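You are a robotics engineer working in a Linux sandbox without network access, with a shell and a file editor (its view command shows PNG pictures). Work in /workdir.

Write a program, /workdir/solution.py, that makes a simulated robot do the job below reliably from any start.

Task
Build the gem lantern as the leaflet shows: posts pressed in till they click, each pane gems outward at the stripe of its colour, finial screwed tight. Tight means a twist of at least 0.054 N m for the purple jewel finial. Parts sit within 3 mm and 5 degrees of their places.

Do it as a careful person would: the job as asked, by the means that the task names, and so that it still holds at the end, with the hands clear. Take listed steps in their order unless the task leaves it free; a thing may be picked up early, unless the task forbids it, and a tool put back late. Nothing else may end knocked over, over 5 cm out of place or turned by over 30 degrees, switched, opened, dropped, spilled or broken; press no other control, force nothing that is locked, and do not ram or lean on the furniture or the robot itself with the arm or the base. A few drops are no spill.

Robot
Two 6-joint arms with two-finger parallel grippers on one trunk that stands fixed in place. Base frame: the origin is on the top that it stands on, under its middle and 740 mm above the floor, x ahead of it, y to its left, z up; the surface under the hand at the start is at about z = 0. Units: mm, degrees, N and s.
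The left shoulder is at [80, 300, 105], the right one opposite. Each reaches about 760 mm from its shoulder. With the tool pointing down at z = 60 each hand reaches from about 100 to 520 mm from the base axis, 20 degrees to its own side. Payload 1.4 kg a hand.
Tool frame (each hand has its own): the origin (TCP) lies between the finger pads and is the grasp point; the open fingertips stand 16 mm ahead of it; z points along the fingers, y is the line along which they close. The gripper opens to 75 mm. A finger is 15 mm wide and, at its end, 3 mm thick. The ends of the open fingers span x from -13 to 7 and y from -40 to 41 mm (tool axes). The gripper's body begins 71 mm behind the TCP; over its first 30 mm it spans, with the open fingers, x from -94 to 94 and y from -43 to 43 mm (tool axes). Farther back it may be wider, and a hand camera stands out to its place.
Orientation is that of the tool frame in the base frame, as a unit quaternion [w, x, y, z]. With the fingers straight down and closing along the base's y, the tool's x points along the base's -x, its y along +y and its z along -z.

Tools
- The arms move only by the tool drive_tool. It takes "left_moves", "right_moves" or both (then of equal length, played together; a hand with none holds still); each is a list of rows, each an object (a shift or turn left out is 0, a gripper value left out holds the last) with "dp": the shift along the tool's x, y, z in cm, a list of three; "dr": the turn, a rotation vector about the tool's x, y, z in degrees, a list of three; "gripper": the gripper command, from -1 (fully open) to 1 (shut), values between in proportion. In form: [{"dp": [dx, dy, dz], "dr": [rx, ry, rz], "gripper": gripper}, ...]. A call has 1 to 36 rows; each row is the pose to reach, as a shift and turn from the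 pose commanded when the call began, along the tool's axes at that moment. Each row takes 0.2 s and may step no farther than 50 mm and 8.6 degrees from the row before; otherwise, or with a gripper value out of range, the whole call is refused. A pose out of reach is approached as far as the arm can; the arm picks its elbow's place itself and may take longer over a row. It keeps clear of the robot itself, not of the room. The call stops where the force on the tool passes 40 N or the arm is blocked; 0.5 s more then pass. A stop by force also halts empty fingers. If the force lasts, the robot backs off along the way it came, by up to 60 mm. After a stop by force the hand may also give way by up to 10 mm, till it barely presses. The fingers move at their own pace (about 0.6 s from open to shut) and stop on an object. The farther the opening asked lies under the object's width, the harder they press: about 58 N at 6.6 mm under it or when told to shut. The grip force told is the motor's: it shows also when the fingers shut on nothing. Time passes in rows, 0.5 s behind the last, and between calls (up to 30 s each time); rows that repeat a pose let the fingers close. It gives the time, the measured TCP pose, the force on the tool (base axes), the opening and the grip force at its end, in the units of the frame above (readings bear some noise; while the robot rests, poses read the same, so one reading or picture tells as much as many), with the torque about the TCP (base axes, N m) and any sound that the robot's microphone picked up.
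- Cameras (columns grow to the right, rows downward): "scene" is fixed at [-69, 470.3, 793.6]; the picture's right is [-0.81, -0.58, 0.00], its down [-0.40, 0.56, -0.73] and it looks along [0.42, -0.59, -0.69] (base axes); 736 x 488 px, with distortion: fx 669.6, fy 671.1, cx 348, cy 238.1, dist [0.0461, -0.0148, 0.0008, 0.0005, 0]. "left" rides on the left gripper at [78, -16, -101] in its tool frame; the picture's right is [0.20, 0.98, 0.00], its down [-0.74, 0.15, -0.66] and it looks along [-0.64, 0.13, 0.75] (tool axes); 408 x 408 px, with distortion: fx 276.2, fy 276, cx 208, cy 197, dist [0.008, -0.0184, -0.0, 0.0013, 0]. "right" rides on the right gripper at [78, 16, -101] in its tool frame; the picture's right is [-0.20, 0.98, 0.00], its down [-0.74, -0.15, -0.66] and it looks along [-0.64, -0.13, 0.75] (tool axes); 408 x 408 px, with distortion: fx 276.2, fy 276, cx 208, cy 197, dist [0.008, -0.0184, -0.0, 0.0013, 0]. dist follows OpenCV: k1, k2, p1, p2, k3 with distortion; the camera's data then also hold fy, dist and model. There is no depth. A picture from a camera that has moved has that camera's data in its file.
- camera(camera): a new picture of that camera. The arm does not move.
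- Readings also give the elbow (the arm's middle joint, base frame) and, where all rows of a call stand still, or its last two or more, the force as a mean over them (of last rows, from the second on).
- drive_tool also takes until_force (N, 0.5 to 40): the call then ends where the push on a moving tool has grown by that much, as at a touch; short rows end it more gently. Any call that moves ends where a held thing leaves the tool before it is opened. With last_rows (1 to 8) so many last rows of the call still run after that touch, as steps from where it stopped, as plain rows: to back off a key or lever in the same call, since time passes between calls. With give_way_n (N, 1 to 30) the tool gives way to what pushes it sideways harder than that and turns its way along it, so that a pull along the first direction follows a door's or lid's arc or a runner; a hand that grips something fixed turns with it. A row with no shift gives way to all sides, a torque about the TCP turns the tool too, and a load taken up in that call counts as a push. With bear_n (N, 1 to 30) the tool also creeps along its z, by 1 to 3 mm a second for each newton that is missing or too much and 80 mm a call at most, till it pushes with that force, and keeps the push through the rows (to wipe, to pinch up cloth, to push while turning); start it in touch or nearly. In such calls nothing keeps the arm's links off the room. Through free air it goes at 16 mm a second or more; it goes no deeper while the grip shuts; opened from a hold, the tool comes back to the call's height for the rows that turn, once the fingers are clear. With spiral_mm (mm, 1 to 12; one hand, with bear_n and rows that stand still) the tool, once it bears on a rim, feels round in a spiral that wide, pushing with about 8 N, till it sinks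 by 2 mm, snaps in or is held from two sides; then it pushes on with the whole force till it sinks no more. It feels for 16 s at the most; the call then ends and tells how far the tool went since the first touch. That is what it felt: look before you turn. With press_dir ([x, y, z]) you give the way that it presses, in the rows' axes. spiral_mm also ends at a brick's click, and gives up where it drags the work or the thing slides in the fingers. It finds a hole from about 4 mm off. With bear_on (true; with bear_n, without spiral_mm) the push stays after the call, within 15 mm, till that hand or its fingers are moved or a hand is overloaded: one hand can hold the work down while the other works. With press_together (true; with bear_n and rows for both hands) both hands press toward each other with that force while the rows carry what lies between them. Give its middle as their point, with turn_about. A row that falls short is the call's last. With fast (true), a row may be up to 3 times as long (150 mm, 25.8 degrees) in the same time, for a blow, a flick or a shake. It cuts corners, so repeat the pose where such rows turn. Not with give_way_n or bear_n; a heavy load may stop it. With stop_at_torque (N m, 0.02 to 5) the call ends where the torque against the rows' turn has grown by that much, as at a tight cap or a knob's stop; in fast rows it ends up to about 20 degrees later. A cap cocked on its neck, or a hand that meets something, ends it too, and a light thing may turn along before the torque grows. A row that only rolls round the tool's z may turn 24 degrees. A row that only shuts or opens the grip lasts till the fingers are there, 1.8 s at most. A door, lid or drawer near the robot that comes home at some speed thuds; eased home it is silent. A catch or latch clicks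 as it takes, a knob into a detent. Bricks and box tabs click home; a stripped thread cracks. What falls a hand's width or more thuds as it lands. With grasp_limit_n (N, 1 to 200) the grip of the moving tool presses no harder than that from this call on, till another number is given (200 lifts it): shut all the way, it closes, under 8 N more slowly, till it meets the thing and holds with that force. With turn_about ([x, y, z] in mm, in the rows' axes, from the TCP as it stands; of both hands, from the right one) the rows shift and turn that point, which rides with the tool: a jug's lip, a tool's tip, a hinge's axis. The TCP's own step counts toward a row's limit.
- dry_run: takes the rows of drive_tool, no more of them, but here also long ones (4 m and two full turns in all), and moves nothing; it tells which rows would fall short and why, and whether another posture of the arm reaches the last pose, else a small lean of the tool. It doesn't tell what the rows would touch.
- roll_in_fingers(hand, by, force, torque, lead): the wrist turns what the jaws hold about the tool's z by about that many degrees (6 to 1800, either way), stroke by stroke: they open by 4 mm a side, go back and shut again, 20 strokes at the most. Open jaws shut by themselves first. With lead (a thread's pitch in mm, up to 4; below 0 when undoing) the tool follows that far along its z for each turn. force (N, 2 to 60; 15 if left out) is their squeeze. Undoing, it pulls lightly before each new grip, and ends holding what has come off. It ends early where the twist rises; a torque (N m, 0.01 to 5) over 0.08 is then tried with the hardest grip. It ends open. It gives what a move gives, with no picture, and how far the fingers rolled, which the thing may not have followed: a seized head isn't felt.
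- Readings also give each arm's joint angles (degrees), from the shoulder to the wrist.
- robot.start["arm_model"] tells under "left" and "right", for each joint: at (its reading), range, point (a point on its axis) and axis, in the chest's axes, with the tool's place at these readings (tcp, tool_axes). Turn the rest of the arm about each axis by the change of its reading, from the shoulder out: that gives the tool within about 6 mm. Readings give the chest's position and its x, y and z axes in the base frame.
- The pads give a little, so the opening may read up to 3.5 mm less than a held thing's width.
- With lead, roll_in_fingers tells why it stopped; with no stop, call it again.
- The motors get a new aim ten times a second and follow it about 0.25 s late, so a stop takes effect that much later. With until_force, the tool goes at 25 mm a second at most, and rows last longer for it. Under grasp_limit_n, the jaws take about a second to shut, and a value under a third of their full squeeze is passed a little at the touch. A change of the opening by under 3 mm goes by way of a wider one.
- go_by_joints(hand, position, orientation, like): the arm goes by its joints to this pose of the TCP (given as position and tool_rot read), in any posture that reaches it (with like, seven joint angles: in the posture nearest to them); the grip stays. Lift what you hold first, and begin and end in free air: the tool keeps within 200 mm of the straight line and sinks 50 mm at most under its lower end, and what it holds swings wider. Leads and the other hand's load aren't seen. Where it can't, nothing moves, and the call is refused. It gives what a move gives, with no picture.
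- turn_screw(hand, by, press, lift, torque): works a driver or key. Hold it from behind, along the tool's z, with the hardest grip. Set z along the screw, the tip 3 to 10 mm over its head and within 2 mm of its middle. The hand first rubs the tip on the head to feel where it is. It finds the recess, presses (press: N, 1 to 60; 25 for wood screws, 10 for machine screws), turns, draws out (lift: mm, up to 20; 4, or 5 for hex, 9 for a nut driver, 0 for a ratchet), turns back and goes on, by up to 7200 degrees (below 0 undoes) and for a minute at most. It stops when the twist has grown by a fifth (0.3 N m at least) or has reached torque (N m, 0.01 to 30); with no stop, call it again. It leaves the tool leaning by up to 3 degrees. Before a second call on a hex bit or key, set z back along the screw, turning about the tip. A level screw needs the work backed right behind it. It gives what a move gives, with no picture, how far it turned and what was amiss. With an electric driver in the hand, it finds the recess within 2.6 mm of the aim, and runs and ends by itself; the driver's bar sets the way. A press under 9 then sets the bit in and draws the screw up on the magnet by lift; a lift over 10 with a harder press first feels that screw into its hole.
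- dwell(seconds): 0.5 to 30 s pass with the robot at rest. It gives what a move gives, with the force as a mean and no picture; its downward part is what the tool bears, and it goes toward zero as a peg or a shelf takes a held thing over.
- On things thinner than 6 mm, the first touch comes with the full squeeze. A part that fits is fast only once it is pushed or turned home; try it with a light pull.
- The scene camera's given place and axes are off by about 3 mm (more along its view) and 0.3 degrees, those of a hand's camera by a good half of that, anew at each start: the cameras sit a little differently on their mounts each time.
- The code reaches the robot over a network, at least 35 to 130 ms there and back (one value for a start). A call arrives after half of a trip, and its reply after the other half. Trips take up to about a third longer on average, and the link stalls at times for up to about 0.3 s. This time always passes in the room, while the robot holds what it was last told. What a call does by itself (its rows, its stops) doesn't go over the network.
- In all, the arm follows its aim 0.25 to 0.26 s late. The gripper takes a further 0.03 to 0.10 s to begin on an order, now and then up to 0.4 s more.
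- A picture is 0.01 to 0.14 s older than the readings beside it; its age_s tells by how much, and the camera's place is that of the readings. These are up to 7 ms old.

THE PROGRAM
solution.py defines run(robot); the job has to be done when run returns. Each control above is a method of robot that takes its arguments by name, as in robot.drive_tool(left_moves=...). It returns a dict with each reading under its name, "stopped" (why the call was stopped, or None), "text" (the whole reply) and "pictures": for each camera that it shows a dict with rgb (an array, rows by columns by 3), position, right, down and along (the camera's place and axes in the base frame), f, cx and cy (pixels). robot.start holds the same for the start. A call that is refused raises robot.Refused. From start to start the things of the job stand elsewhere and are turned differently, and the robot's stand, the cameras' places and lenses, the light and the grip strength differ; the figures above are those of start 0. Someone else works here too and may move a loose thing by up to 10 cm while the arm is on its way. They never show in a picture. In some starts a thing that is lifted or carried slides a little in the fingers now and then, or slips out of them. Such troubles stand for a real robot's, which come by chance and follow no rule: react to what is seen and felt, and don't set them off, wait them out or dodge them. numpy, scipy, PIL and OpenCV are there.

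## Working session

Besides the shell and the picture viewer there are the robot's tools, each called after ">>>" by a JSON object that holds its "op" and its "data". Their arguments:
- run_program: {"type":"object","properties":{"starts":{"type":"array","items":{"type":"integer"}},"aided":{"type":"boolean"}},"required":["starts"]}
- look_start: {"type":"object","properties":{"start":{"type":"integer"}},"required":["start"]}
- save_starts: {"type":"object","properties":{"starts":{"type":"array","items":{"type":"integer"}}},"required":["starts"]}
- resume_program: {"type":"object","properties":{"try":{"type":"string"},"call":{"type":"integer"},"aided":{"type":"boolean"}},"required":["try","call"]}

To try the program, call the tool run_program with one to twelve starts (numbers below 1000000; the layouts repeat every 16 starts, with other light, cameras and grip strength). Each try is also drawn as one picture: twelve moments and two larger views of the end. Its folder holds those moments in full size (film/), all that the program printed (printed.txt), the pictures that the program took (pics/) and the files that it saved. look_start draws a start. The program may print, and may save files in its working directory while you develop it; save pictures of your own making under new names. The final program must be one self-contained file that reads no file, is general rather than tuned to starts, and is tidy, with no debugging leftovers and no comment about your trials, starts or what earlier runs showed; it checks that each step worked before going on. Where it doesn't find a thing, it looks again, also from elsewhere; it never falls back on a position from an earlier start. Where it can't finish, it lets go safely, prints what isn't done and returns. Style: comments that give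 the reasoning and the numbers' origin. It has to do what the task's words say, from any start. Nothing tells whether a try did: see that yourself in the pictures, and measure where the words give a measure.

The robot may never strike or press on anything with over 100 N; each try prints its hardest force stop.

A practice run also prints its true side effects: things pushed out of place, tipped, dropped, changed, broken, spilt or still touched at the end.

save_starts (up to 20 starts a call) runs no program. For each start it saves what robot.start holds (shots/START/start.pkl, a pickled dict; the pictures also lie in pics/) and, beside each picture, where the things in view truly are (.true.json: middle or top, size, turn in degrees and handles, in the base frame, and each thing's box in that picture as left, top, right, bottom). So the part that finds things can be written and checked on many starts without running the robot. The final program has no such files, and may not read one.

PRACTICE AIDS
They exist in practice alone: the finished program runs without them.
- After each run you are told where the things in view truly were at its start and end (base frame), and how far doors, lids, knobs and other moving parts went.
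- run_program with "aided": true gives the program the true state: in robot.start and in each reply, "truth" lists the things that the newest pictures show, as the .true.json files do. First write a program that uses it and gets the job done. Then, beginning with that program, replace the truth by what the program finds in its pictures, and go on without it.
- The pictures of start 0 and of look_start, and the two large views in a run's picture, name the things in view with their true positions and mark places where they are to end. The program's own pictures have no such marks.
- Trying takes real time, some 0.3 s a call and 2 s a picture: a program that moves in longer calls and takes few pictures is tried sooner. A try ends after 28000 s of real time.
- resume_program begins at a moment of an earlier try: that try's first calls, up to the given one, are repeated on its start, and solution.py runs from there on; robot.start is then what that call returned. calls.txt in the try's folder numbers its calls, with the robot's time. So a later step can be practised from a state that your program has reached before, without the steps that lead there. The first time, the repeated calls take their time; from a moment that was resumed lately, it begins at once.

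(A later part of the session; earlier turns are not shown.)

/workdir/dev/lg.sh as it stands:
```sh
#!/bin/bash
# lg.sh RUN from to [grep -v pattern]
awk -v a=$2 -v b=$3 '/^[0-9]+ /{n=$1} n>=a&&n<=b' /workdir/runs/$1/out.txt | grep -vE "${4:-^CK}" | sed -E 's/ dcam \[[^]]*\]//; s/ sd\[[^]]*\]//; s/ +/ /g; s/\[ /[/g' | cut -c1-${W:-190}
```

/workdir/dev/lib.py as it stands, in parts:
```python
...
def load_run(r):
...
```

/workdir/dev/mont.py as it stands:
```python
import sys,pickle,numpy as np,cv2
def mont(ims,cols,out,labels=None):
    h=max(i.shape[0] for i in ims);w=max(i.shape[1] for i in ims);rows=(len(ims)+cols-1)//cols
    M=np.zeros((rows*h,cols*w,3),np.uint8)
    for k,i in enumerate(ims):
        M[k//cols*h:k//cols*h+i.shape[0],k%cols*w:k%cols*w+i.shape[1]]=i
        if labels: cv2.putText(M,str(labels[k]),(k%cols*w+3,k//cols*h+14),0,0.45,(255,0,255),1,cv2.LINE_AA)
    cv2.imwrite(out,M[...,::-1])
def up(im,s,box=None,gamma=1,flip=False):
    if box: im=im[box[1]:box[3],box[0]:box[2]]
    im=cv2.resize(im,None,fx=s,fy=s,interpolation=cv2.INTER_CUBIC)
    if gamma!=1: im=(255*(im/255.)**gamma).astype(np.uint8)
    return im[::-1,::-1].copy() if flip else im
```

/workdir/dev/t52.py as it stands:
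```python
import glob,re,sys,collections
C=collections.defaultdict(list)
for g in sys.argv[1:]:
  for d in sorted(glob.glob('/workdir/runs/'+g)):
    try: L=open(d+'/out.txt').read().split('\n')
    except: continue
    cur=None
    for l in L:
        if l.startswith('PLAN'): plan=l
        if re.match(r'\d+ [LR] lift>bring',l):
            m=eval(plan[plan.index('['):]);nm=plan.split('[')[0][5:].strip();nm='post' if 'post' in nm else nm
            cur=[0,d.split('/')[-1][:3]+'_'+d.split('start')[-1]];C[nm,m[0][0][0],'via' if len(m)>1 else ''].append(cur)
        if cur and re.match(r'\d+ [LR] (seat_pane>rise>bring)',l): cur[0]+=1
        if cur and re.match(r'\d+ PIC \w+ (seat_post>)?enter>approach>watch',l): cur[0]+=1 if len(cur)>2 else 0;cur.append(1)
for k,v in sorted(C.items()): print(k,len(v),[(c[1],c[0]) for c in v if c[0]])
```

>>> {"op": "run_program", "data": {"starts": [152,153,154,155,156,157,158,159,160,161,162,163], "aided": true}}

```text
start 152: the program ran to its end; ended at 992 s after 503 calls; force stops 0; side effects: none; picture: runs/043_start152/film.png
truly, at the start (base frame, mm): battery candle middle [417.0, -162.0, 38.0], turned -175.0 degrees; blue gem pane middle [403.0, 105.0, 58.0], turned -90.0 degrees; yellow gem pane middle [403.0, -15.0, 58.0], turned -90.0 degrees; green gem pane middle [403.0, -395.0, 58.0], turned -90.0 degrees; red gem pane middle [403.0, -515.0, 58.0], turned -90.0 degrees; black lantern roof middle [189.0, -377.0, 38.0], turned 100.0 degrees; grooved corner post middle [260.0, 110.0, 70.0], turned -90.0 degrees; grooved corner post middle [260.0, 60.0, 70.0], turned -90.0 degrees; grooved corner post middle [260.0, 10.0, 70.0], turned -90.0 degrees; grooved corner post middle [260.0,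 -40.0, 70.0], turned -90.0 degrees; purple jewel finial middle [189.0, -584.0, 16.0], turned -33.0 degrees; white washing basket middle [415.0, 340.0, 30.0], turned -90.0 degrees; pink t-shirt middle [314.0, 335.0, 36.0], its own corners (two of the hem, then the upper outer ends) [[307.0, 399.0, 5.0], [294.0, 367.0, 6.0], [333.0, 257.0, 5.0], [282.0, 413.0, 6.0]], the middle of its top edge [346.0, 394.0, 37.0], 20% lying open; black lantern plinth middle [310.0, -205.0, 21.0], turned -90.0 degrees; lantern project board middle [345.0, -205.0, 16.0], turned -90.0 degrees; yellow t-shirt middle [558.0, 335.0, 36.0], its own corners (two of the hem, then the upper outer ends) [[551.0, 399.0, 5.0], [538.0, 367.0, 6.0], [577.0, 257.0, 5.0], [526.0, 413.0, 6.0]], the middle of its top edge [590.0, 394.0, 37.0], 20% lying open
truly, at the end (base frame, mm): blue gem pane middle [355.0, -207.0, 82.0], turned 91.0 degrees; red gem pane middle [264.0, -207.0, 82.0], turned -89.0 degrees; black lantern roof middle [310.0, -207.0, 156.0], turned -180.0 degrees; grooved corner post middle [264.0, -162.0, 77.0], turned 1.0 degrees; grooved corner post middle [265.0, -252.0, 77.0], turned -179.0 degrees; purple jewel finial middle [310.0, -207.0, 195.0], turned 8.0 degrees; pink t-shirt middle [314.0, 335.0, 36.0], its own corners (two of the hem, then the upper outer ends) [[307.0, 399.0, 5.0], [294.0, 367.0, 6.0], [333.0, 257.0, 5.0], [282.0, 413.0, 6.0]], the middle of its top edge [346.0, 394.0, 37.0], 20% lying open; white washing basket middle [415.0, 340.0, 30.0], turned -90.0 degrees; black lantern plinth middle [310.0, -207.0, 21.0], turned -89.0 degrees; lantern project board middle [345.0, -205.0, 16.0], turned -90.0 degrees; yellow t-shirt middle [558.0, 335.0, 36.0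], its own corners (two of the hem, then the upper outer ends) [[551.0, 399.0, 5.0], [538.0, 367.0, 6.0], [577.0, 257.0, 5.0], [526.0, 413.0, 6.0]], the middle of its top edge [590.0, 394.0, 37.0], 20% lying open
344 Lost the finial; looking for it
501 The finial bears a twist of 0.20 N m
503 Done: the lantern is built
calls 503 real 1361 cpu 66

start 153: the program ran to its end; ended at 1087 s after 514 calls; force stops 0; side effects: none; picture: runs/043_start153/film.png
truly, at the start (base frame, mm): battery candle middle [468.0, -86.0, 38.0], turned 178.0 degrees; blue gem pane middle [403.0, 105.0, 58.0], turned -90.0 degrees; yellow gem pane middle [403.0, -15.0, 58.0], turned -90.0 degrees; green gem pane middle [403.0, -395.0, 58.0], turned -90.0 degrees; red gem pane middle [403.0, -515.0, 58.0], turned -90.0 degrees; black lantern roof middle [233.0, -427.0, 40.0], turned 45.0 degrees; grooved corner post middle [260.0, 110.0, 70.0], turned -90.0 degrees; grooved corner post middle [260.0, 60.0, 70.0], turned -90.0 degrees; grooved corner post middle [260.0, 10.0, 70.0], turned -90.0 degrees; grooved corner post middle [260.0, -40.0, 70.0], turned -90.0 degrees; purple jewel finial middle [297.0, -644.0, 16.0], turned 155.0 degrees; white washing basket middle [415.0, 340.0, 30.0], turned -90.0 degrees; pink t-shirt middle [314.0, 335.0, 36.0], its own corners (two of the hem, then the upper outer ends) [[307.0, 399.0, 5.0], [294.0, 367.0, 6.0], [333.0, 257.0, 5.0], [282.0, 413.0, 6.0]], the middle of its top edge [346.0, 394.0, 37.0], 20% lying open; black lantern plinth middle [310.0, -205.0, 21.0], turned -90.0 degrees; lantern project board middle [345.0, -205.0, 16.0], turned -90.0 degrees; yellow t-shirt middle [558.0, 335.0, 36.0], its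 own corners (two of the hem, then the upper outer ends) [[551.0, 399.0, 5.0], [538.0, 367.0, 6.0], [577.0, 257.0, 5.0], [526.0, 413.0, 6.0]], the middle of its top edge [590.0, 394.0, 37.0], 20% lying open
truly, at the end (base frame, mm): blue gem pane middle [355.0, -206.0, 82.0], turned 90.0 degrees; yellow gem pane middle [310.0, -160.0, 82.0], turned 179.0 degrees; red gem pane middle [263.0, -206.0, 82.0], turned -90.0 degrees; black lantern roof middle [309.0, -205.0, 156.0], turned 89.0 degrees; grooved corner post middle [265.0, -160.0, 77.0], turned 179.0 degrees; grooved corner post middle [355.0, -161.0, 77.0], turned -180.0 degrees; grooved corner post middle [264.0, -250.0, 77.0], turned 180.0 degrees; purple jewel finial middle [309.0, -205.0, 195.0], turned -67.0 degrees; pink t-shirt middle [314.0, 335.0, 36.0], its own corners (two of the hem, then the upper outer ends) [[307.0, 399.0, 5.0], [294.0, 367.0, 6.0], [333.0, 257.0, 5.0], [282.0, 413.0, 6.0]], the middle of its top edge [346.0, 394.0, 37.0], 20% lying open; black lantern plinth middle [309.0, -205.0, 21.0], turned -90.0 degrees; white washing basket middle [415.0, 340.0, 30.0], turned -90.0 degrees; lantern project board middle [345.0, -205.0, 16.0], turned -90.0 degrees
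362 Lost the finial; looking for it
512 The finial bears a twist of 0.20 N m
514 Done: the lantern is built
calls 514 real 1438 cpu 81

start 154: the program ran to its end; ended at 983 s after 480 calls; force stops 0; side effects: none; picture: runs/043_start154/film.png
truly, at the start (base frame, mm): battery candle middle [438.0, -303.0, 38.0], turned 157.0 degrees; blue gem pane middle [403.0, 105.0, 58.0], turned -90.0 degrees; yellow gem pane middle [403.0, -15.0, 58.0], turned -90.0 degrees; green gem pane middle [403.0, -395.0, 58.0], turned -90.0 degrees; red gem pane middle [403.0, -515.0, 58.0], turned -90.0 degrees; black lantern roof middle [198.0, -379.0, 38.0], turned -163.0 degrees; grooved corner post middle [260.0, 110.0, 70.0], turned -90.0 degrees; grooved corner post middle [260.0, 60.0, 70.0], turned -90.0 degrees; grooved corner post middle [260.0, 10.0, 70.0], turned -90.0 degrees; grooved corner post middle [260.0, -40.0, 70.0], turned -90.0 degrees; purple jewel finial middle [292.0, -683.0, 13.0], turned -7.0 degrees; white washing basket middle [415.0, 340.0, 30.0], turned -90.0 degrees; pink t-shirt middle [314.0, 335.0, 36.0], its own corners (two of the hem, then the upper outer ends) [[307.0, 399.0, 5.0], [294.0, 367.0, 6.0], [333.0, 257.0, 5.0], [282.0, 413.0, 6.0]], the middle of its top edge [346.0, 394.0, 37.0], 20% lying open; black lantern plinth middle [310.0, -205.0, 21.0], turned -90.0 degrees; lantern project board middle [345.0, -205.0, 16.0], turned -90.0 degrees; yellow t-shirt middle [558.0, 335.0, 36.0], its own corners (two of the hem, then the upper outer ends) [[551.0, 399.0, 5.0], [538.0, 367.0, 6.0], [577.0, 257.0, 5.0], [526.0, 413.0, 6.0]], the middle of its top edge [590.0, 394.0, 37.0], 20% lying open
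truly, at the end (base frame, mm): blue gem pane middle [355.0, -205.0, 82.0], turned 90.0 degrees; red gem pane middle [264.0, -205.0, 82.0], turned -90.0 degrees; black lantern roof middle [309.0, -205.0, 156.0], turned 179.0 degrees; grooved corner post middle [264.0, -160.0, 77.0], turned 180.0 degrees; grooved corner post middle [264.0, -250.0, 77.0], turned 179.0 degrees; purple jewel finial middle [309.0, -205.0, 195.0], turned -70.0 degrees; pink t-shirt middle [314.0, 335.0, 36.0], its own corners (two of the hem, then the upper outer ends) [[307.0, 399.0, 5.0], [294.0, 367.0, 6.0], [333.0, 257.0, 5.0], [282.0, 413.0, 6.0]], the middle of its top edge [346.0, 394.0, 37.0], 20% lying open; white washing basket middle [415.0, 340.0, 30.0], turned -90.0 degrees; black lantern plinth middle [309.0, -205.0, 21.0], turned -90.0 degrees; lantern project board middle [345.0, -205.0, 16.0], turned -90.0 degrees; yellow t-shirt middle [558.0, 335.0, 36.0], its own corners (two of the hem, then the upper outer ends) [[551.0, 399.0, 5.0], [538.0, 367.0, 6.0], [577.0, 257.0, 5.0], [526.0, 413.0, 6.0]], the middle of its top edge [590.0, 394.0, 37.0], 20% lying open
478 The finial bears a twist of 0.17 N m
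480 Done: the lantern is built
calls 480 real 1436 cpu 71

start 155: the program ran to its end; ended at 975 s after 462 calls; force stops 0; side effects: none; picture: runs/043_start155/film.png
truly, at the start (base frame, mm): battery candle middle [169.0, -528.0, 19.0], turned 93.0 degrees; blue gem pane middle [403.0, 105.0, 58.0], turned -90.0 degrees; yellow gem pane middle [403.0, -15.0, 58.0], turned -90.0 degrees; green gem pane middle [403.0, -395.0, 58.0], turned -90.0 degrees; red gem pane middle [403.0, -515.0, 58.0], turned -90.0 degrees; black lantern roof middle [499.0, -504.0, 38.0], turned 162.0 degrees; grooved corner post middle [260.0, 110.0, 70.0], turned -90.0 degrees; grooved corner post middle [260.0, 60.0, 70.0], turned -90.0 degrees; grooved corner post middle [260.0, 10.0, 70.0], turned -90.0 degrees; grooved corner post middle [260.0, -40.0, 70.0], turned -90.0 degrees; purple jewel finial middle [293.0, -595.0, 25.0], turned -132.0 degrees; white washing basket middle [415.0, 340.0, 30.0], turned -90.0 degrees; pink t-shirt middle [314.0, 335.0, 36.0], its own corners (two of the hem, then the upper outer ends) [[307.0, 399.0, 5.0], [294.0, 367.0, 6.0], [333.0, 257.0, 5.0], [282.0, 413.0, 6.0]], the middle of its top edge [346.0, 394.0, 37.0], 20% lying open; black lantern plinth middle [310.0, -205.0, 21.0], turned -90.0 degrees; lantern project board middle [345.0, -205.0, 16.0], turned -90.0 degrees; yellow t-shirt middle [558.0, 335.0, 36.0], its own corners (two of the hem, then the upper outer ends) [[551.0, 399.0, 5.0], [538.0, 367.0, 6.0], [577.0, 257.0, 5.0], [526.0, 413.0, 6.0]], the middle of its top edge [590.0, 394.0, 37.0], 20% lying open
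truly, at the end (base frame, mm): blue gem pane middle [357.0, -209.0, 82.0], turned 90.0 degrees; red gem pane middle [265.0, -208.0, 82.0], turned -90.0 degrees; black lantern roof middle [310.0, -209.0, 156.0], turned 179.0 degrees; grooved corner post middle [265.0, -164.0, 77.0], turned 0.0 degrees; purple jewel finial middle [310.0, -209.0, 195.0], turned -65.0 degrees; pink t-shirt middle [314.0, 335.0, 36.0], its own corners (two of the hem, then the upper outer ends) [[307.0, 399.0, 5.0], [294.0, 367.0, 6.0], [333.0, 257.0, 5.0], [282.0, 413.0, 6.0]], the middle of its top edge [346.0, 394.0, 37.0], 20% lying open; black lantern plinth middle [310.0, -209.0, 21.0], turned -90.0 degrees; white washing basket middle [415.0, 340.0, 30.0], turned -90.0 degrees; lantern project board middle [345.0, -205.0, 16.0], turned -90.0 degrees; yellow t-shirt middle [558.0, 335.0, 36.0], its own corners (two of the hem, then the upper outer ends) [[551.0, 399.0, 5.0], [538.0, 367.0, 6.0], [577.0, 257.0, 5.0], [526.0, 413.0, 6.0]], the middle of its top edge [590.0, 394.0, 37.0], 20% lying open
460 The finial bears a twist of 0.21 N m
462 Done: the lantern is built
calls 462 real 1365 cpu 68

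start 156: the program ran to its end; ended at 931 s after 439 calls; force stops 0; side effects: none; picture: runs/043_start156/film.png
truly, at the start (base frame, mm): battery candle middle [227.0, 153.0, 38.0], turned -175.0 degrees; blue gem pane middle [403.0, 355.0, 58.0], turned -90.0 degrees; yellow gem pane middle [403.0, 235.0, 58.0], turned -90.0 degrees; green gem pane middle [403.0, -145.0, 58.0], turned -90.0 degrees; red gem pane middle [403.0, -265.0, 58.0], turned -90.0 degrees; black lantern roof middle [260.0, -177.0, 40.0], turned -79.0 degrees; grooved corner post middle [260.0, 360.0, 70.0], turned -90.0 degrees; grooved corner post middle [260.0, 310.0, 70.0], turned -90.0 degrees; grooved corner post middle [260.0, 260.0, 70.0], turned -90.0 degrees; grooved corner post middle [260.0, 210.0, 70.0], turned -90.0 degrees; purple jewel finial middle [310.0, -366.0, 16.0], turned -127.0 degrees; lantern project board middle [345.0, 45.0, 16.0], turned -90.0 degrees; black lantern plinth middle [310.0, 45.0, 21.0], turned -90.0 degrees; pink t-shirt middle [314.0, 585.0, 36.0], its own corners (two of the hem, then the upper outer ends) [[307.0, 649.0, 5.0], [294.0, 617.0, 6.0], [333.0, 507.0, 5.0], [282.0, 663.0, 6.0]], the middle of its top edge [346.0, 644.0, 37.0], 20% lying open; white washing basket middle [415.0, 590.0, 30.0], turned -90.0 degrees; gem lantern leaflet middle [630.0, -14.0, 133.0], turned -88.0 degrees
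truly, at the end (base frame, mm): green gem pane middle [309.0, -1.0, 82.0], turned 0.0 degrees; red gem pane middle [263.0, 45.0, 82.0], turned -90.0 degrees; black lantern roof middle [309.0, 45.0, 156.0], turned 0.0 degrees; grooved corner post middle [264.0, 89.0, 77.0], turned -89.0 degrees; grooved corner post middle [265.0, -1.0, 77.0], turned -179.0 degrees; grooved corner post middle [354.0, 0.0, 77.0], turned -90.0 degrees; purple jewel finial middle [309.0, 45.0, 195.0], turned 51.0 degrees; pink t-shirt middle [314.0, 585.0, 36.0], its own corners (two of the hem, then the upper outer ends) [[307.0, 649.0, 5.0], [294.0, 617.0, 6.0], [333.0, 507.0, 5.0], [282.0, 663.0, 6.0]], the middle of its top edge [346.0, 644.0, 37.0], 20% lying open; white washing basket middle [415.0, 590.0, 30.0], turned -90.0 degrees
437 The finial bears a twist of 0.16 N m
439 Done: the lantern is built
calls 439 real 1297 cpu 62

start 157: the program ran to its end; ended at 920 s after 459 calls; force stops 0; side effects: none; picture: runs/043_start157/film.png
truly, at the start (base frame, mm): battery candle middle [234.0, -187.0, 38.0], turned 142.0 degrees; blue gem pane middle [403.0, 255.0, 58.0], turned -90.0 degrees; yellow gem pane middle [403.0, 135.0, 58.0], turned -90.0 degrees; green gem pane middle [403.0, -245.0, 58.0], turned -90.0 degrees; red gem pane middle [403.0, -365.0, 58.0], turned -90.0 degrees; black lantern roof middle [239.0, -346.0, 40.0], turned 17.0 degrees; grooved corner post middle [260.0, 260.0, 70.0], turned -90.0 degrees; grooved corner post middle [260.0, 210.0, 70.0], turned -90.0 degrees; grooved corner post middle [260.0, 160.0, 70.0], turned -90.0 degrees; grooved corner post middle [260.0, 110.0, 70.0], turned -90.0 degrees; purple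 jewel finial middle [303.0, -501.0, 16.0], turned 171.0 degrees; white washing basket middle [415.0, 490.0, 30.0], turned -90.0 degrees; pink t-shirt middle [314.0, 485.0, 36.0], its own corners (two of the hem, then the upper outer ends) [[307.0, 549.0, 5.0], [294.0, 517.0, 6.0], [333.0, 407.0, 5.0], [282.0, 563.0, 6.0]], the middle of its top edge [346.0, 544.0, 37.0], 20% lying open; yellow t-shirt middle [558.0, 485.0, 36.0], its own corners (two of the hem, then the upper outer ends) [[551.0, 549.0, 5.0], [538.0, 517.0, 6.0], [577.0, 407.0, 5.0], [526.0, 563.0, 6.0]], the middle of its top edge [590.0, 544.0, 37.0], 20% lying open; black lantern plinth middle [310.0, -55.0, 21.0], turned -90.0 degrees; lantern project board middle [345.0, -55.0, 16.0], turned -90.0 degrees
truly, at the end (base frame, mm): battery candle middle [310.0, -56.0, 54.0], turned 141.0 degrees; blue gem pane middle [356.0, -56.0, 82.0], turned 89.0 degrees; yellow gem pane middle [310.0, -10.0, 82.0], turned 180.0 degrees; green gem pane middle [310.0, -102.0, 82.0], turned 0.0 degrees; red gem pane middle [264.0, -55.0, 82.0], turned -91.0 degrees; black lantern roof middle [310.0, -56.0, 156.0], turned 179.0 degrees; grooved corner post middle [265.0, -11.0, 77.0], turned 180.0 degrees; grooved corner post middle [355.0, -11.0, 77.0], turned -90.0 degrees; grooved corner post middle [264.0, -101.0, 77.0], turned 180.0 degrees; grooved corner post middle [354.0, -101.0, 77.0], turned -1.0 degrees; purple jewel finial middle [310.0, -56.0, 195.0], turned -111.0 degrees; pink t-shirt middle [314.0, 485.0, 36.0], its own corners (two of the hem, then the upper outer ends) [[307.0, 549.0, 5.0], [294.0, 517.0, 6.0], [333.0, 407.0, 5.0], [282.0, 563.0, 6.0]], the middle of its top edge [346.0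, 544.0, 37.0], 20% lying open; white washing basket middle [415.0, 490.0, 30.0], turned -90.0 degrees; black lantern plinth middle [310.0, -56.0, 21.0], turned -90.0 degrees
457 The finial bears a twist of 0.19 N m
459 Done: the lantern is built
calls 459 real 1282 cpu 68

start 158: the program ran to its end; ended at 1112 s after 535 calls; force stops 0; side effects: none; picture: runs/043_start158/film.png
truly, at the start (base frame, mm): battery candle middle [89.0, -108.0, 29.0], turned 103.0 degrees; blue gem pane middle [403.0, 205.0, 58.0], turned -90.0 degrees; yellow gem pane middle [403.0, 85.0, 58.0], turned -90.0 degrees; green gem pane middle [403.0, -295.0, 58.0], turned -90.0 degrees; red gem pane middle [403.0, -415.0, 58.0], turned -90.0 degrees; black lantern roof middle [196.0, -378.0, 38.0], turned 91.0 degrees; grooved corner post middle [260.0, 210.0, 70.0], turned -90.0 degrees; grooved corner post middle [260.0, 160.0, 70.0], turned -90.0 degrees; grooved corner post middle [260.0, 110.0, 70.0], turned -90.0 degrees; grooved corner post middle [260.0, 60.0, 70.0], turned -90.0 degrees; purple jewel finial middle [369.0, -458.0, 25.0], turned 124.0 degrees; white washing basket middle [415.0, 440.0, 30.0], turned -90.0 degrees; pink t-shirt middle [314.0, 435.0, 36.0], its own corners (two of the hem, then the upper outer ends) [[307.0, 499.0, 5.0], [294.0, 467.0, 6.0], [333.0, 357.0, 5.0], [282.0, 513.0, 6.0]], the middle of its top edge [346.0, 494.0, 37.0], 20% lying open; yellow t-shirt middle [558.0, 435.0, 36.0], its own corners (two of the hem, then the upper outer ends) [[551.0, 499.0, 5.0], [538.0, 467.0, 6.0], [577.0, 357.0, 5.0], [526.0, 513.0, 6.0]], the middle of its top edge [590.0, 494.0, 37.0], 20% lying open; black lantern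 plinth middle [310.0, -105.0, 21.0], turned -90.0 degrees; lantern project board middle [345.0, -105.0, 16.0], turned -90.0 degrees
truly, at the end (base frame, mm): blue gem pane middle [356.0, -106.0, 82.0], turned 90.0 degrees; yellow gem pane middle [310.0, -59.0, 82.0], turned 179.0 degrees; green gem pane middle [310.0, -151.0, 82.0], turned 0.0 degrees; red gem pane middle [264.0, -105.0, 82.0], turned -91.0 degrees; black lantern roof middle [310.0, -105.0, 156.0], turned -1.0 degrees; grooved corner post middle [265.0, -60.0, 77.0], turned 178.0 degrees; grooved corner post middle [355.0, -60.0, 77.0], turned -92.0 degrees; grooved corner post middle [264.0, -150.0, 77.0], turned 179.0 degrees; grooved corner post middle [354.0, -150.0, 77.0], turned -180.0 degrees; purple jewel finial middle [310.0, -105.0, 195.0], turned -176.0 degrees; pink t-shirt middle [314.0, 435.0, 36.0], its own corners (two of the hem, then the upper outer ends) [[307.0, 499.0, 5.0], [294.0, 467.0, 6.0], [333.0, 357.0, 5.0], [282.0, 513.0, 6.0]], the middle of its top edge [346.0, 494.0, 37.0], 20% lying open; white washing basket middle [415.0, 440.0, 30.0], turned -90.0 degrees; black lantern plinth middle [310.0, -105.0, 21.0], turned -90.0 degrees; yellow t-shirt middle [558.0, 435.0, 36.0], its own corners (two of the hem, then the upper outer ends) [[551.0, 499.0, 5.0], [538.0, 467.0, 6.0], [577.0, 357.0, 5.0], [526.0, 513.0, 6.0]], the middle of its top edge [590.0, 494.0, 37.0], 20% lying open
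213 The left hand can't reach [ 98. 193.  97.]
533 The finial bears a twist of 0.18 N m
535 Done: the lantern is built
calls 535 real 1512 cpu 96

start 159: the program ran to its end; ended at 939 s after 455 calls; force stops 0; side effects: none; picture: runs/043_start159/film.png
truly, at the start (base frame, mm): battery candle middle [424.0, -312.0, 38.0], turned -104.0 degrees; blue gem pane middle [403.0, 105.0, 58.0], turned -90.0 degrees; yellow gem pane middle [403.0, -15.0, 58.0], turned -90.0 degrees; green gem pane middle [403.0, -395.0, 58.0], turned -90.0 degrees; red gem pane middle [403.0, -515.0, 58.0], turned -90.0 degrees; black lantern roof middle [187.0, -483.0, 38.0], turned 29.0 degrees; grooved corner post middle [260.0, 110.0, 70.0], turned -90.0 degrees; grooved corner post middle [260.0, 60.0, 70.0], turned -90.0 degrees; grooved corner post middle [260.0, 10.0, 70.0], turned -90.0 degrees; grooved corner post middle [260.0, -40.0, 70.0], turned -90.0 degrees; purple jewel finial middle [284.0, -618.0, 16.0], turned 165.0 degrees; white washing basket middle [415.0, 340.0, 30.0], turned -90.0 degrees; pink t-shirt middle [314.0, 335.0, 36.0], its own corners (two of the hem, then the upper outer ends) [[307.0, 399.0, 5.0], [294.0, 367.0, 6.0], [333.0, 257.0, 5.0], [282.0, 413.0, 6.0]], the middle of its top edge [346.0, 394.0, 37.0], 20% lying open; black lantern plinth middle [310.0, -205.0, 21.0], turned -90.0 degrees; lantern project board middle [345.0, -205.0, 16.0], turned -90.0 degrees; yellow t-shirt middle [558.0, 335.0, 36.0], its own corners (two of the hem, then the upper outer ends) [[551.0, 399.0, 5.0], [538.0, 367.0, 6.0], [577.0, 257.0, 5.0], [526.0, 413.0, 6.0]], the middle of its top edge [590.0, 394.0, 37.0], 20% lying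 open
truly, at the end (base frame, mm): blue gem pane middle [356.0, -206.0, 82.0], turned 90.0 degrees; red gem pane middle [264.0, -205.0, 82.0], turned -90.0 degrees; black lantern roof middle [310.0, -206.0, 156.0], turned 179.0 degrees; grooved corner post middle [265.0, -161.0, 77.0], turned -1.0 degrees; grooved corner post middle [355.0, -250.0, 77.0], turned -89.0 degrees; purple jewel finial middle [310.0, -206.0, 195.0], turned -53.0 degrees; pink t-shirt middle [314.0, 335.0, 36.0], its own corners (two of the hem, then the upper outer ends) [[307.0, 399.0, 5.0], [294.0, 367.0, 6.0], [333.0, 257.0, 5.0], [282.0, 413.0, 6.0]], the middle of its top edge [346.0, 394.0, 37.0], 20% lying open; black lantern plinth middle [310.0, -206.0, 21.0], turned -90.0 degrees; white washing basket middle [415.0, 340.0, 30.0], turned -90.0 degrees; lantern project board middle [345.0, -205.0, 16.0], turned -90.0 degrees; yellow t-shirt middle [558.0, 335.0, 36.0], its own corners (two of the hem, then the upper outer ends) [[551.0, 399.0, 5.0], [538.0, 367.0, 6.0], [577.0, 257.0, 5.0], [526.0, 413.0, 6.0]], the middle of its top edge [590.0, 394.0, 37.0], 20% lying open
453 The finial bears a twist of 0.22 N m
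455 Done: the lantern is built
calls 455 real 1358 cpu 63

start 160: the program ran to its end; ended at 982 s after 489 calls; force stops 0; side effects: none; picture: runs/043_start160/film.png
truly, at the start (base frame, mm): battery candle middle [415.0, -174.0, 38.0], turned 106.0 degrees; blue gem pane middle [403.0, 105.0, 58.0], turned -90.0 degrees; yellow gem pane middle [403.0, -15.0, 58.0], turned -90.0 degrees; green gem pane middle [403.0, -395.0, 58.0], turned -90.0 degrees; red gem pane middle [403.0, -515.0, 58.0], turned -90.0 degrees; black lantern roof middle [219.0, -448.0, 40.0], turned -41.0 degrees; grooved corner post middle [260.0, 110.0, 70.0], turned -90.0 degrees; grooved corner post middle [260.0, 60.0, 70.0], turned -90.0 degrees; grooved corner post middle [260.0, 10.0, 70.0], turned -90.0 degrees; grooved corner post middle [260.0, -40.0, 70.0], turned -90.0 degrees; purple jewel finial middle [236.0, -593.0, 25.0], turned 171.0 degrees; white washing basket middle [415.0, 340.0, 30.0], turned -90.0 degrees; pink t-shirt middle [314.0, 335.0, 36.0], its own corners (two of the hem, then the upper outer ends) [[307.0, 399.0, 5.0], [294.0, 367.0, 6.0], [333.0, 257.0, 5.0], [282.0, 413.0, 6.0]], the middle of its top edge [346.0, 394.0, 37.0], 20% lying open; black lantern plinth middle [310.0, -205.0, 21.0], turned -90.0 degrees; lantern project board middle [345.0, -205.0, 16.0], turned -90.0 degrees; yellow t-shirt middle [558.0, 335.0, 36.0], its own corners (two of the hem, then the upper outer ends) [[551.0, 399.0, 5.0], [538.0, 367.0, 6.0], [577.0, 257.0, 5.0], [526.0, 413.0, 6.0]], the middle of its top edge [590.0, 394.0, 37.0], 20% lying open
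truly, at the end (base frame, mm): blue gem pane middle [356.0, -207.0, 82.0], turned 90.0 degrees; red gem pane middle [264.0, -206.0, 82.0], turned -90.0 degrees; black lantern roof middle [310.0, -206.0, 156.0], turned 89.0 degrees; grooved corner post middle [265.0, -161.0, 77.0], turned -1.0 degrees; grooved corner post middle [265.0, -251.0, 77.0], turned -180.0 degrees; purple jewel finial middle [310.0, -206.0, 195.0], turned -57.0 degrees; pink t-shirt middle [314.0, 335.0, 36.0], its own corners (two of the hem, then the upper outer ends) [[307.0, 399.0, 5.0], [294.0, 367.0, 6.0], [333.0, 257.0, 5.0], [282.0, 413.0, 6.0]], the middle of its top edge [346.0, 394.0, 37.0], 20% lying open; black lantern plinth middle [310.0, -206.0, 21.0], turned -90.0 degrees; white washing basket middle [415.0, 340.0, 30.0], turned -90.0 degrees; lantern project board middle [345.0, -205.0, 16.0], turned -90.0 degrees; yellow t-shirt middle [558.0, 335.0, 36.0], its own corners (two of the hem, then the upper outer ends) [[551.0, 399.0, 5.0], [538.0, 367.0, 6.0], [577.0, 257.0, 5.0], [526.0, 413.0, 6.0]], the middle of its top edge [590.0, 394.0, 37.0], 20% lying open
487 The finial bears a twist of 0.21 N m
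489 Done: the lantern is built
calls 489 real 1411 cpu 60

start 161: the program ran to its end; ended at 1011 s after 519 calls; force stops 0; side effects: none; picture: runs/043_start161/film.png
truly, at the start (base frame, mm): battery candle middle [426.0, -183.0, 38.0], turned 34.0 degrees; blue gem pane middle [403.0, 105.0, 58.0], turned -90.0 degrees; yellow gem pane middle [403.0, -15.0, 58.0], turned -90.0 degrees; green gem pane middle [403.0, -395.0, 58.0], turned -90.0 degrees; red gem pane middle [403.0, -515.0, 58.0], turned -90.0 degrees; black lantern roof middle [164.0, -487.0, 37.0], turned -64.0 degrees; grooved corner post middle [260.0, 110.0, 70.0], turned -90.0 degrees; grooved corner post middle [260.0, 60.0, 70.0], turned -90.0 degrees; grooved corner post middle [260.0, 10.0, 70.0], turned -90.0 degrees; grooved corner post middle [260.0, -40.0, 70.0], turned -90.0 degrees; purple jewel finial middle [307.0, -572.0, 25.0], turned 126.0 degrees; white washing basket middle [415.0, 340.0, 30.0], turned -90.0 degrees; pink t-shirt middle [314.0, 335.0, 36.0], its own corners (two of the hem, then the upper outer ends) [[307.0, 399.0, 5.0], [294.0, 367.0, 6.0], [333.0, 257.0, 5.0], [282.0, 413.0, 6.0]], the middle of its top edge [346.0, 394.0, 37.0], 20% lying open; black lantern plinth middle [310.0, -205.0, 21.0], turned -90.0 degrees; lantern project board middle [345.0, -205.0, 16.0], turned -90.0 degrees; yellow t-shirt middle [558.0, 335.0, 36.0], its own corners (two of the hem, then the upper outer ends) [[551.0, 399.0, 5.0], [538.0, 367.0, 6.0], [577.0, 257.0, 5.0], [526.0, 413.0, 6.0]], the middle of its top edge [590.0, 394.0, 37.0], 20% lying open
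truly, at the end (base frame, mm): blue gem pane middle [354.0, -205.0, 82.0], turned 89.0 degrees; red gem pane middle [262.0, -204.0, 82.0], turned -91.0 degrees; black lantern roof middle [308.0, -205.0, 156.0], turned -1.0 degrees; grooved corner post middle [264.0, -159.0, 77.0], turned 179.0 degrees; grooved corner post middle [263.0, -249.0, 77.0], turned 179.0 degrees; purple jewel finial middle [308.0, -205.0, 195.0], turned -128.0 degrees; pink t-shirt middle [314.0, 335.0, 36.0], its own corners (two of the hem, then the upper outer ends) [[307.0, 399.0, 5.0], [294.0, 367.0, 6.0], [333.0, 257.0, 5.0], [282.0, 413.0, 6.0]], the middle of its top edge [346.0, 394.0, 37.0], 20% lying open; black lantern plinth middle [308.0, -205.0, 21.0], turned -91.0 degrees; white washing basket middle [415.0, 340.0, 30.0], turned -90.0 degrees; lantern project board middle [345.0, -205.0, 16.0], turned -90.0 degrees
310 Lost the roof; looking for it
517 The finial bears a twist of 0.21 N m
519 Done: the lantern is built
calls 519 real 1402 cpu 62

start 162: the program ran to its end; ended at 982 s after 473 calls; force stops 0; side effects: none; picture: runs/043_start162/film.png
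truly, at the start (base frame, mm): battery candle middle [421.0, -270.0, 38.0], turned 31.0 degrees; blue gem pane middle [403.0, 105.0, 58.0], turned -90.0 degrees; yellow gem pane middle [403.0, -15.0, 58.0], turned -90.0 degrees; green gem pane middle [403.0, -395.0, 58.0], turned -90.0 degrees; red gem pane middle [403.0, -515.0, 58.0], turned -90.0 degrees; black lantern roof middle [302.0, -390.0, 40.0], turned -81.0 degrees; grooved corner post middle [260.0, 110.0, 70.0], turned -90.0 degrees; grooved corner post middle [260.0, 60.0, 70.0], turned -90.0 degrees; grooved corner post middle [260.0, 10.0, 70.0], turned -90.0 degrees; grooved corner post middle [260.0, -40.0, 70.0], turned -90.0 degrees; purple jewel finial middle [301.0, -552.0, 25.0], turned -172.0 degrees; white washing basket middle [415.0, 340.0, 30.0], turned -90.0 degrees; pink t-shirt middle [314.0, 335.0, 36.0], its own corners (two of the hem, then the upper outer ends) [[307.0, 399.0, 5.0], [294.0, 367.0, 6.0], [333.0, 257.0, 5.0], [282.0, 413.0, 6.0]], the middle of its top edge [346.0, 394.0, 37.0], 20% lying open; yellow t-shirt middle [558.0, 335.0, 36.0], its own corners (two of the hem, then the upper outer ends) [[551.0, 399.0, 5.0], [538.0, 367.0, 6.0], [577.0, 257.0, 5.0], [526.0, 413.0, 6.0]], the middle of its top edge [590.0, 394.0, 37.0], 20% lying open; black lantern plinth middle [310.0, -205.0, 21.0], turned -90.0 degrees; lantern project board middle [345.0, -205.0, 16.0], turned -90.0 degrees
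truly, at the end (base frame, mm): blue gem pane middle [356.0, -205.0, 82.0], turned 90.0 degrees; red gem pane middle [264.0, -205.0, 82.0], turned -90.0 degrees; black lantern roof middle [310.0, -205.0, 156.0], turned -91.0 degrees; grooved corner post middle [265.0, -161.0, 77.0], turned 0.0 degrees; grooved corner post middle [265.0, -251.0, 77.0], turned -180.0 degrees; purple jewel finial middle [310.0, -205.0, 195.0], turned -146.0 degrees; pink t-shirt middle [314.0, 335.0, 36.0], its own corners (two of the hem, then the upper outer ends) [[307.0, 399.0, 5.0], [294.0, 367.0, 6.0], [333.0, 257.0, 5.0], [282.0, 413.0, 6.0]], the middle of its top edge [346.0, 394.0, 37.0], 20% lying open; black lantern plinth middle [310.0, -205.0, 21.0], turned -90.0 degrees; white washing basket middle [415.0, 340.0, 30.0], turned -90.0 degrees; lantern project board middle [345.0, -205.0, 16.0], turned -90.0 degrees
471 The finial bears a twist of 0.19 N m
473 Done: the lantern is built
calls 473 real 1364 cpu 60

start 163: the program ran to its end; ended at 1132 s after 538 calls; force stops 0; side effects: none; picture: runs/043_start163/film.png
truly, at the start (base frame, mm): battery candle middle [198.0, -141.0, 33.0], turned -179.0 degrees; blue gem pane middle [403.0, 205.0, 58.0], turned -90.0 degrees; yellow gem pane middle [403.0, 85.0, 58.0], turned -90.0 degrees; green gem pane middle [403.0, -295.0, 58.0], turned -90.0 degrees; red gem pane middle [403.0, -415.0, 58.0], turned -90.0 degrees; black lantern roof middle [194.0, -317.0, 38.0], turned -13.0 degrees; grooved corner post middle [260.0, 210.0, 70.0], turned -90.0 degrees; grooved corner post middle [260.0, 160.0, 70.0], turned -90.0 degrees; grooved corner post middle [260.0, 110.0, 70.0], turned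 -90.0 degrees; grooved corner post middle [260.0, 60.0, 70.0], turned -90.0 degrees; purple jewel finial middle [259.0, -582.0, 13.0], turned 2.0 degrees; white washing basket middle [415.0, 440.0, 30.0], turned -90.0 degrees; pink t-shirt middle [314.0, 435.0, 36.0], its own corners (two of the hem, then the upper outer ends) [[307.0, 499.0, 5.0], [294.0, 467.0, 6.0], [333.0, 357.0, 5.0], [282.0, 513.0, 6.0]], the middle of its top edge [346.0, 494.0, 37.0], 20% lying open; yellow t-shirt middle [558.0, 435.0, 36.0], its own corners (two of the hem, then the upper outer ends) [[551.0, 499.0, 5.0], [538.0, 467.0, 6.0], [577.0, 357.0, 5.0], [526.0, 513.0, 6.0]], the middle of its top edge [590.0, 494.0, 37.0], 20% lying open; black lantern plinth middle [310.0, -105.0, 21.0], turned -90.0 degrees; lantern project board middle [345.0, -105.0, 16.0], turned -90.0 degrees
truly, at the end (base frame, mm): battery candle middle [310.0, -105.0, 54.0], turned -32.0 degrees; blue gem pane middle [355.0, -106.0, 82.0], turned 90.0 degrees; yellow gem pane middle [309.0, -59.0, 82.0], turned 180.0 degrees; green gem pane middle [310.0, -151.0, 82.0], turned 0.0 degrees; red gem pane middle [264.0, -104.0, 82.0], turned -91.0 degrees; black lantern roof middle [310.0, -105.0, 156.0], turned -91.0 degrees; grooved corner post middle [265.0, -60.0, 77.0], turned 179.0 degrees; grooved corner post middle [355.0, -60.0, 77.0], turned -91.0 degrees; grooved corner post middle [264.0, -150.0, 77.0], turned 178.0 degrees; grooved corner post middle [354.0, -150.0, 77.0], turned -1.0 degrees; purple jewel finial middle [310.0, -105.0, 195.0], turned 84.0 degrees; pink t-shirt middle [314.0, 435.0, 36.0], its own corners (two of the hem, then the upper outer ends) [[307.0, 499.0, 5.0], [294.0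, 467.0, 6.0], [333.0, 357.0, 5.0], [282.0, 513.0, 6.0]], the middle of its top edge [346.0, 494.0, 37.0], 20% lying open; white washing basket middle [415.0, 440.0, 30.0], turned -90.0 degrees; black lantern plinth middle [310.0, -105.0, 21.0], turned -90.0 degrees
357 Lost the roof; looking for it
536 The finial bears a twist of 0.19 N m
538 Done: the lantern is built
calls 538 real 1602 cpu 105
```

```bash
cd /workdir/dev; python ck.py '043*'; cat > t70.py <<'E'
"""when the plinth truly moved"""
from lib import *
import re
for run in sorted(glob.glob('/workdir/runs/'+sys.argv[1])):
  R=load_run(run.split('/')[-1]);last=None;out=[];seen=0
  who={int(l.split()[0]):l.split()[2 if l.split()[1]!='PIC' else 3] for l in open(run+'/out.txt') if re.match(r'\d+ ',l)}
  for n,name,kw,r in R['log']:
    for t in r.get('truth') or []:
        if isinstance(t,dict) and 'plinth' in t.get('name',''):
            v=np.r_[t['centre'][:2],t['yaw']]
            if last is None: last=v
            if np.abs(v-last).max()>1.5: out.append(f"{seen}-{n} {who.get(n)} {v-last}");last=v
            seen=n
  print(run[-12:],out)
E
python t70.py '04[23]*'; python t52.py '043*' | grep -v '\[\]'
```

```text
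43_start152 11 worst shift (1.1, 'blue gem pane') yaw 1.0 tilt 1
43_start153 11 worst shift (1.5, 'battery candle') yaw 1.0 tilt 1
43_start154 11 worst shift (1.1, 'battery candle') yaw 1.0 tilt 1
43_start155 11 worst shift (1.4, 'post10') yaw 1.0 tilt 0
43_start156 11 worst shift (1.4, 'post00') yaw 1.0 tilt 0
43_start157 11 worst shift (1.0, 'red gem pane') yaw 1.0 tilt 0
43_start158 11 worst shift (1.1, 'battery candle') yaw 2.0 tilt 0
43_start159 11 worst shift (1.1, 'battery candle') yaw 1.0 tilt 1
43_start160 11 worst shift (1.1, 'battery candle') yaw 1.0 tilt 1
43_start161 11 worst shift (1.1, 'post10') yaw 1.0 tilt 1
43_start162 11 worst shift (1.1, 'battery candle') yaw 1.0 tilt 1
43_start163 11 worst shift (1.3, 'blue gem pane') yaw 2.0 tilt 1
042_start140 []
042_start207 ['270-271 lift>bring [-4. -1.  0.]']
042_start209 []
042_start223 []
042_start237 []
042_start282 []
042_start364 []
042_start373 []
043_start152 ['167-168 release>grip [ 0. -2.  1.]']
043_start153 []
043_start154 []
043_start155 ['170-171 seat_post>enter [ 1. -3.  1.]']
043_start156 []
043_start157 []
043_start158 []
043_start159 []
043_start160 []
043_start161 ['392-393 stroke [-2.  0.  0.]']
043_start162 []
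043_start163 []
('post', 'r', '') 37 [('043_162', 1)]
('red pane', 'r', '') 12 [('043_160', 1)]
```

```bash
cd /workdir; dev/lg.sh 043_start155 163 176 'own'; echo; dev/lg.sh 043_start152 160 168 own; echo;  dev/lg.sh 043_start158 208 218 own
```

```text
163 PIC right seat_post>enter>approach>watch>look
 plinth 1.00 [0. -0.1 33. ] r[0. 0. 0.1] 
164 R seat_post>enter>approach>align>settle>line 3 t312 [266.7 -161.4 139.6] F [1.1 0.2 0.3] tz 0.01 w 17.4 g52 
165 R seat_post>enter>approach>align>settle>line 3 t313 [266.5 -160.9 139.7] F [1. 0.5 0.4] tz 0.02 w 17.4 g53 
166 R seat_post>enter>lower>line 6 t315 [265.9 -160.4 134.9] F [0.4 -1.2 6.5] tz 0.01 w 17.4 g53 
 strain at 8.5: 4.1 slack 0.1 [1.2 -0. 10.4]
167 PIC right seat_post>enter>watch>look
 plinth 1.00 [0. -0.1 33. ] r[0. 0. 0.1] 
168 R seat_post>enter>align>settle>line 3 t316 [265.1 -161.6 139. ] F [-0.3 0.2 -1.2] tz 0.00 w 17.4 g53 
169 R seat_post>enter>align>settle>line 3 t317 [266.8 -161.8 139.6] F [-1.3 -0. -1.1] tz -0.03 w 17.4 g53 
170 R seat_post>enter>align>settle>line 3 t319 [266.3 -162.3 139.4] F [-1. -0.3 -1.2] tz 0.01 w 17.4 g53 
171 R seat_post>enter 3 bear_n=4 spiral_mm=4 t328 [265.6 -165.1 122.5] F [0.1 -1.3 4.4] tz 0.25 w 17.3 g53 the right tool went since the first touch: [0.6, -3.3, -1.5] heard: snap
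 TRUE battery candle [1. -2. 54.] -27.0 0
 TRUE black lantern plinth [1. -3. 21.] -89.0 0
172 R seat_post>lower>line 5 t330 [266. -161.2 123.4] F [-1.2 -4.8 6.4] tz -0.02 w 17.3 g53 
 TRUE black lantern plinth [1. -3. 23.] -90.0 2
 strain at 0.5: 0.8 slack 0.1 [0.7 -0.4 -0.8]
173 R release>grip 3 t331 [266.3 -162.4 121. ] F [-0.4 -1.3 1.6] tz 0.04 w 34.1 g0 
 TRUE battery candle [1. -3. 54.] -28.0 0
 TRUE black lantern plinth [1. -4. 21.] -90.0 0
174 R release>line 9 t333 [267. -162.8 159. ] F [-0.5 -0.1 -1.5] tz 0.01 w 34.1 g0 
175 PIC right release>sight>look
 plinth 1.00 [0.2 -1. 33. ] r[0. 0. 0.7] 
 post 4 0.89 [-45.6 43.5 33.3] r[-0. -0.3 91.1] 
 post 4 0.89 [-45.6 43.5 33.3] r[-0. -0.3 91.1] 
 post 4 0.90 [-45.6 43.5 33.5] r[-0. -0.3 91. ] 
PLAN yellow pane [('right', 1.5, 15)]
PLAN blue pane [('left', 0.8, 0), ('right', 2.9, 35)]
PLAN blue pane [('left', 0.8, 0), ('right', 3.5, 30)]
PLAN yellow pane [('right', 1.5, 15)]
176 PIC scene check_loose_parts>check_plinth>look
 plinth 0.88 [0.3 -1.4 33. ] r[0. 0. 0.6] 
 plinth 0.95 [0.6 -2.3 33. ] r[0. 0. 0.1] 
 plinth 0.95 [0.5 -2.7 33. ] r[0. 0. 0.4] 
 board 0.90 
 roof 0.92 [186.6 -299.9 6.7] r[5.2 0.4 -17.9] 
 finial 0.85 [-16.3 -390.5 11.3] r[-3.5 1. 20.2] 
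 finial 0.85 [-16.2 -390.6 11.3] r[-4.1 1.7 20.1] 
 finial 0.81 [-15.9 -391. 11.2] r[-5.1 2.6 18.7] 
CK 176
PLAN yellow pane [('right', 1.5, 15)]

160 R seat_post>enter>approach>align>settle>line 3 t277 [265.8 -161.4 136.5] F [1.4 0.9 0.6] tz -0.01 w 17.0 g56 
161 R seat_post>enter>lower>line 6 t279 [265.7 -161.9 130.8] F [0.2 0.5 0.3] tz -0.01 w 17.0 g56 
 strain at 8.5: 0.8 slack 0.2 [-0.6 -0.2 9.2]
162 R seat_post>enter>lower>line 4 t280 [265.2 -161.8 127.4] F [0.9 -0. 0.4] tz 0.03 w 17.0 g55 
 strain at 5.0: 0.9 slack 0.2 [-0.5 0.2 5.8]
163 R seat_post>lower>line 5 t282 [265.5 -161.9 123.1] F [1. 1. 0.2] tz 0.02 w 17.0 g56 
 strain at 0.5: 1.1 slack 0.2 [-0.6 -0.2 1.5]
164 R seat_post>bring 6 t284 [265.2 -163.2 121.5] F [0.7 1.5 1.4] tz 0.05 w 17.0 g56 
165 R seat_post>bring 6 t285 [265.8 -161.5 123.1] F [0.6 0.4 0.1] tz 0.02 w 17.0 g56 
166 R seat_post>bring 9 t288 [264. -164. 119.5] F [-0.5 3.3 3.4] tz 0.02 w 17.0 g56 heard: snap
167 R seat_post>bring 9 t290 [264.5 -162.5 121.8] F [0.8 0.5 -7.1] tz 0.12 w 17.0 g56 
168 R release>grip 3 t292 [264.2 -162.8 121.7] F [-0.4 -0.2 -0.7] tz 0.04 w 34.1 g0 

208 L put_back>seat_pane>land>lower>line 4 t420 [404.5 86.6 84.3] F [1.9 -1.3 0.5] tz 0.01 w 3.7 g53 
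 TRUE yellow gem pane [93. 190. 59.] -90.0 2
 strain at 2.0: 0.1 slack 0.0 [-0. -0.8 2. ]
209 L put_back>seat_pane>land>lower>line 4 t421 [404.5 86.6 83.5] F [0.4 -0.4 0.3] tz 0.05 w 3.7 g53 
 strain at 0.0: 1.3 slack 0.0 [-0. -0.8 1.2]
210 L put_back>seat_pane>land>lower>line 4 t423 [404.2 86.5 82.6] F [1.3 -1. 5.4] tz 0.00 w 3.7 g53 
 strain at -2.0: 4.1 slack 0.0 [0.3 -0.9 0.3]
211 L put_back>release>grip 3 t425 [404.3 86.7 83. ] F [0.3 -0.2 0.1] tz -0.03 w 16.7 g0 
212 L put_back>release>line 11 t427 [405. 86.7 135.1] F [-0.1 0.3 -0.4] tz 0.00 w 16.7 g0 
213 PIC left put_back>release>sight>look
 plinth 0.93 [-0. -0.2 33. ] r[0. 0. 0.] 
 board 0.86 
 yellow pane 0.78 [95.4 190. 8.8] r[-1.9 0. 179.4] 
 yellow pane 0.78 [95.4 190.3 9. ] r[-2. -0.1 179.5] 
 yellow pane 0.84 [97.7 186.5 9.3] r[-3.2 1.8 -180. ] 
! The left hand can't reach [98. 193. 97.]
214 PIC scene check_loose_parts>check_plinth>look
 plinth 0.97 [-0.1 -0.3 33. ] r[0. 0. -0.1] 
 board 0.87 
 roof 0.83 [-110.8 -274.1 8.8] r[-6.4 1.2 0.8] 
 roof 0.83 [-110.9 -274.2 8.8] r[-6.5 1. 1.1] 
 roof 0.81 [-110.9 -274.2 8.8] r[-6.5 0.8 1.2] 
 finial 0.84 [60.2 -353.2 10.7] r[-4.9 0.1 14.6] 
 finial 0.89 [60.6 -353. 10.7] r[-5.6 -0. 15. ] 
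 finial 0.82 [61.1 -352.8 10.5] r[-6.9 -0.4 18.7] 
CK 214
PLAN yellow pane [('left', 3.3, 30), ('right', 1.8, 25)]
215 L pick>travel>follow 9 t434 [405.6 89.5 134.1] F [0.3 -0.2 -0.1] tz 0.01 w 16.7 g0 
216 PIC left pick>sight>look
 plinth 1.00 [-0.1 -0.1 33. ] r[0. 0. -0.1] 
 board 0.99 
 yellow pane 0.82 [95.4 190. 9.1] r[-2. 0.1 179.4] 
 yellow pane 0.82 [95.6 190.1 9.8] r[-2.2 0.4 179.3] 
 yellow pane 0.88 [97.9 190.4 9.1] r[-3.3 -0.1 -179.4] 
217 L pick>line 3 t435 [404.4 89.6 133.6] F [1.9 -0.6 0.8] tz 0.01 w 16.7 g0 
218 L pick>line 11 until_force=12 t439 [405.2 89.6 84.1] F [0.5 0.1 0.8] tz -0.01 w 16.7 g0 
```

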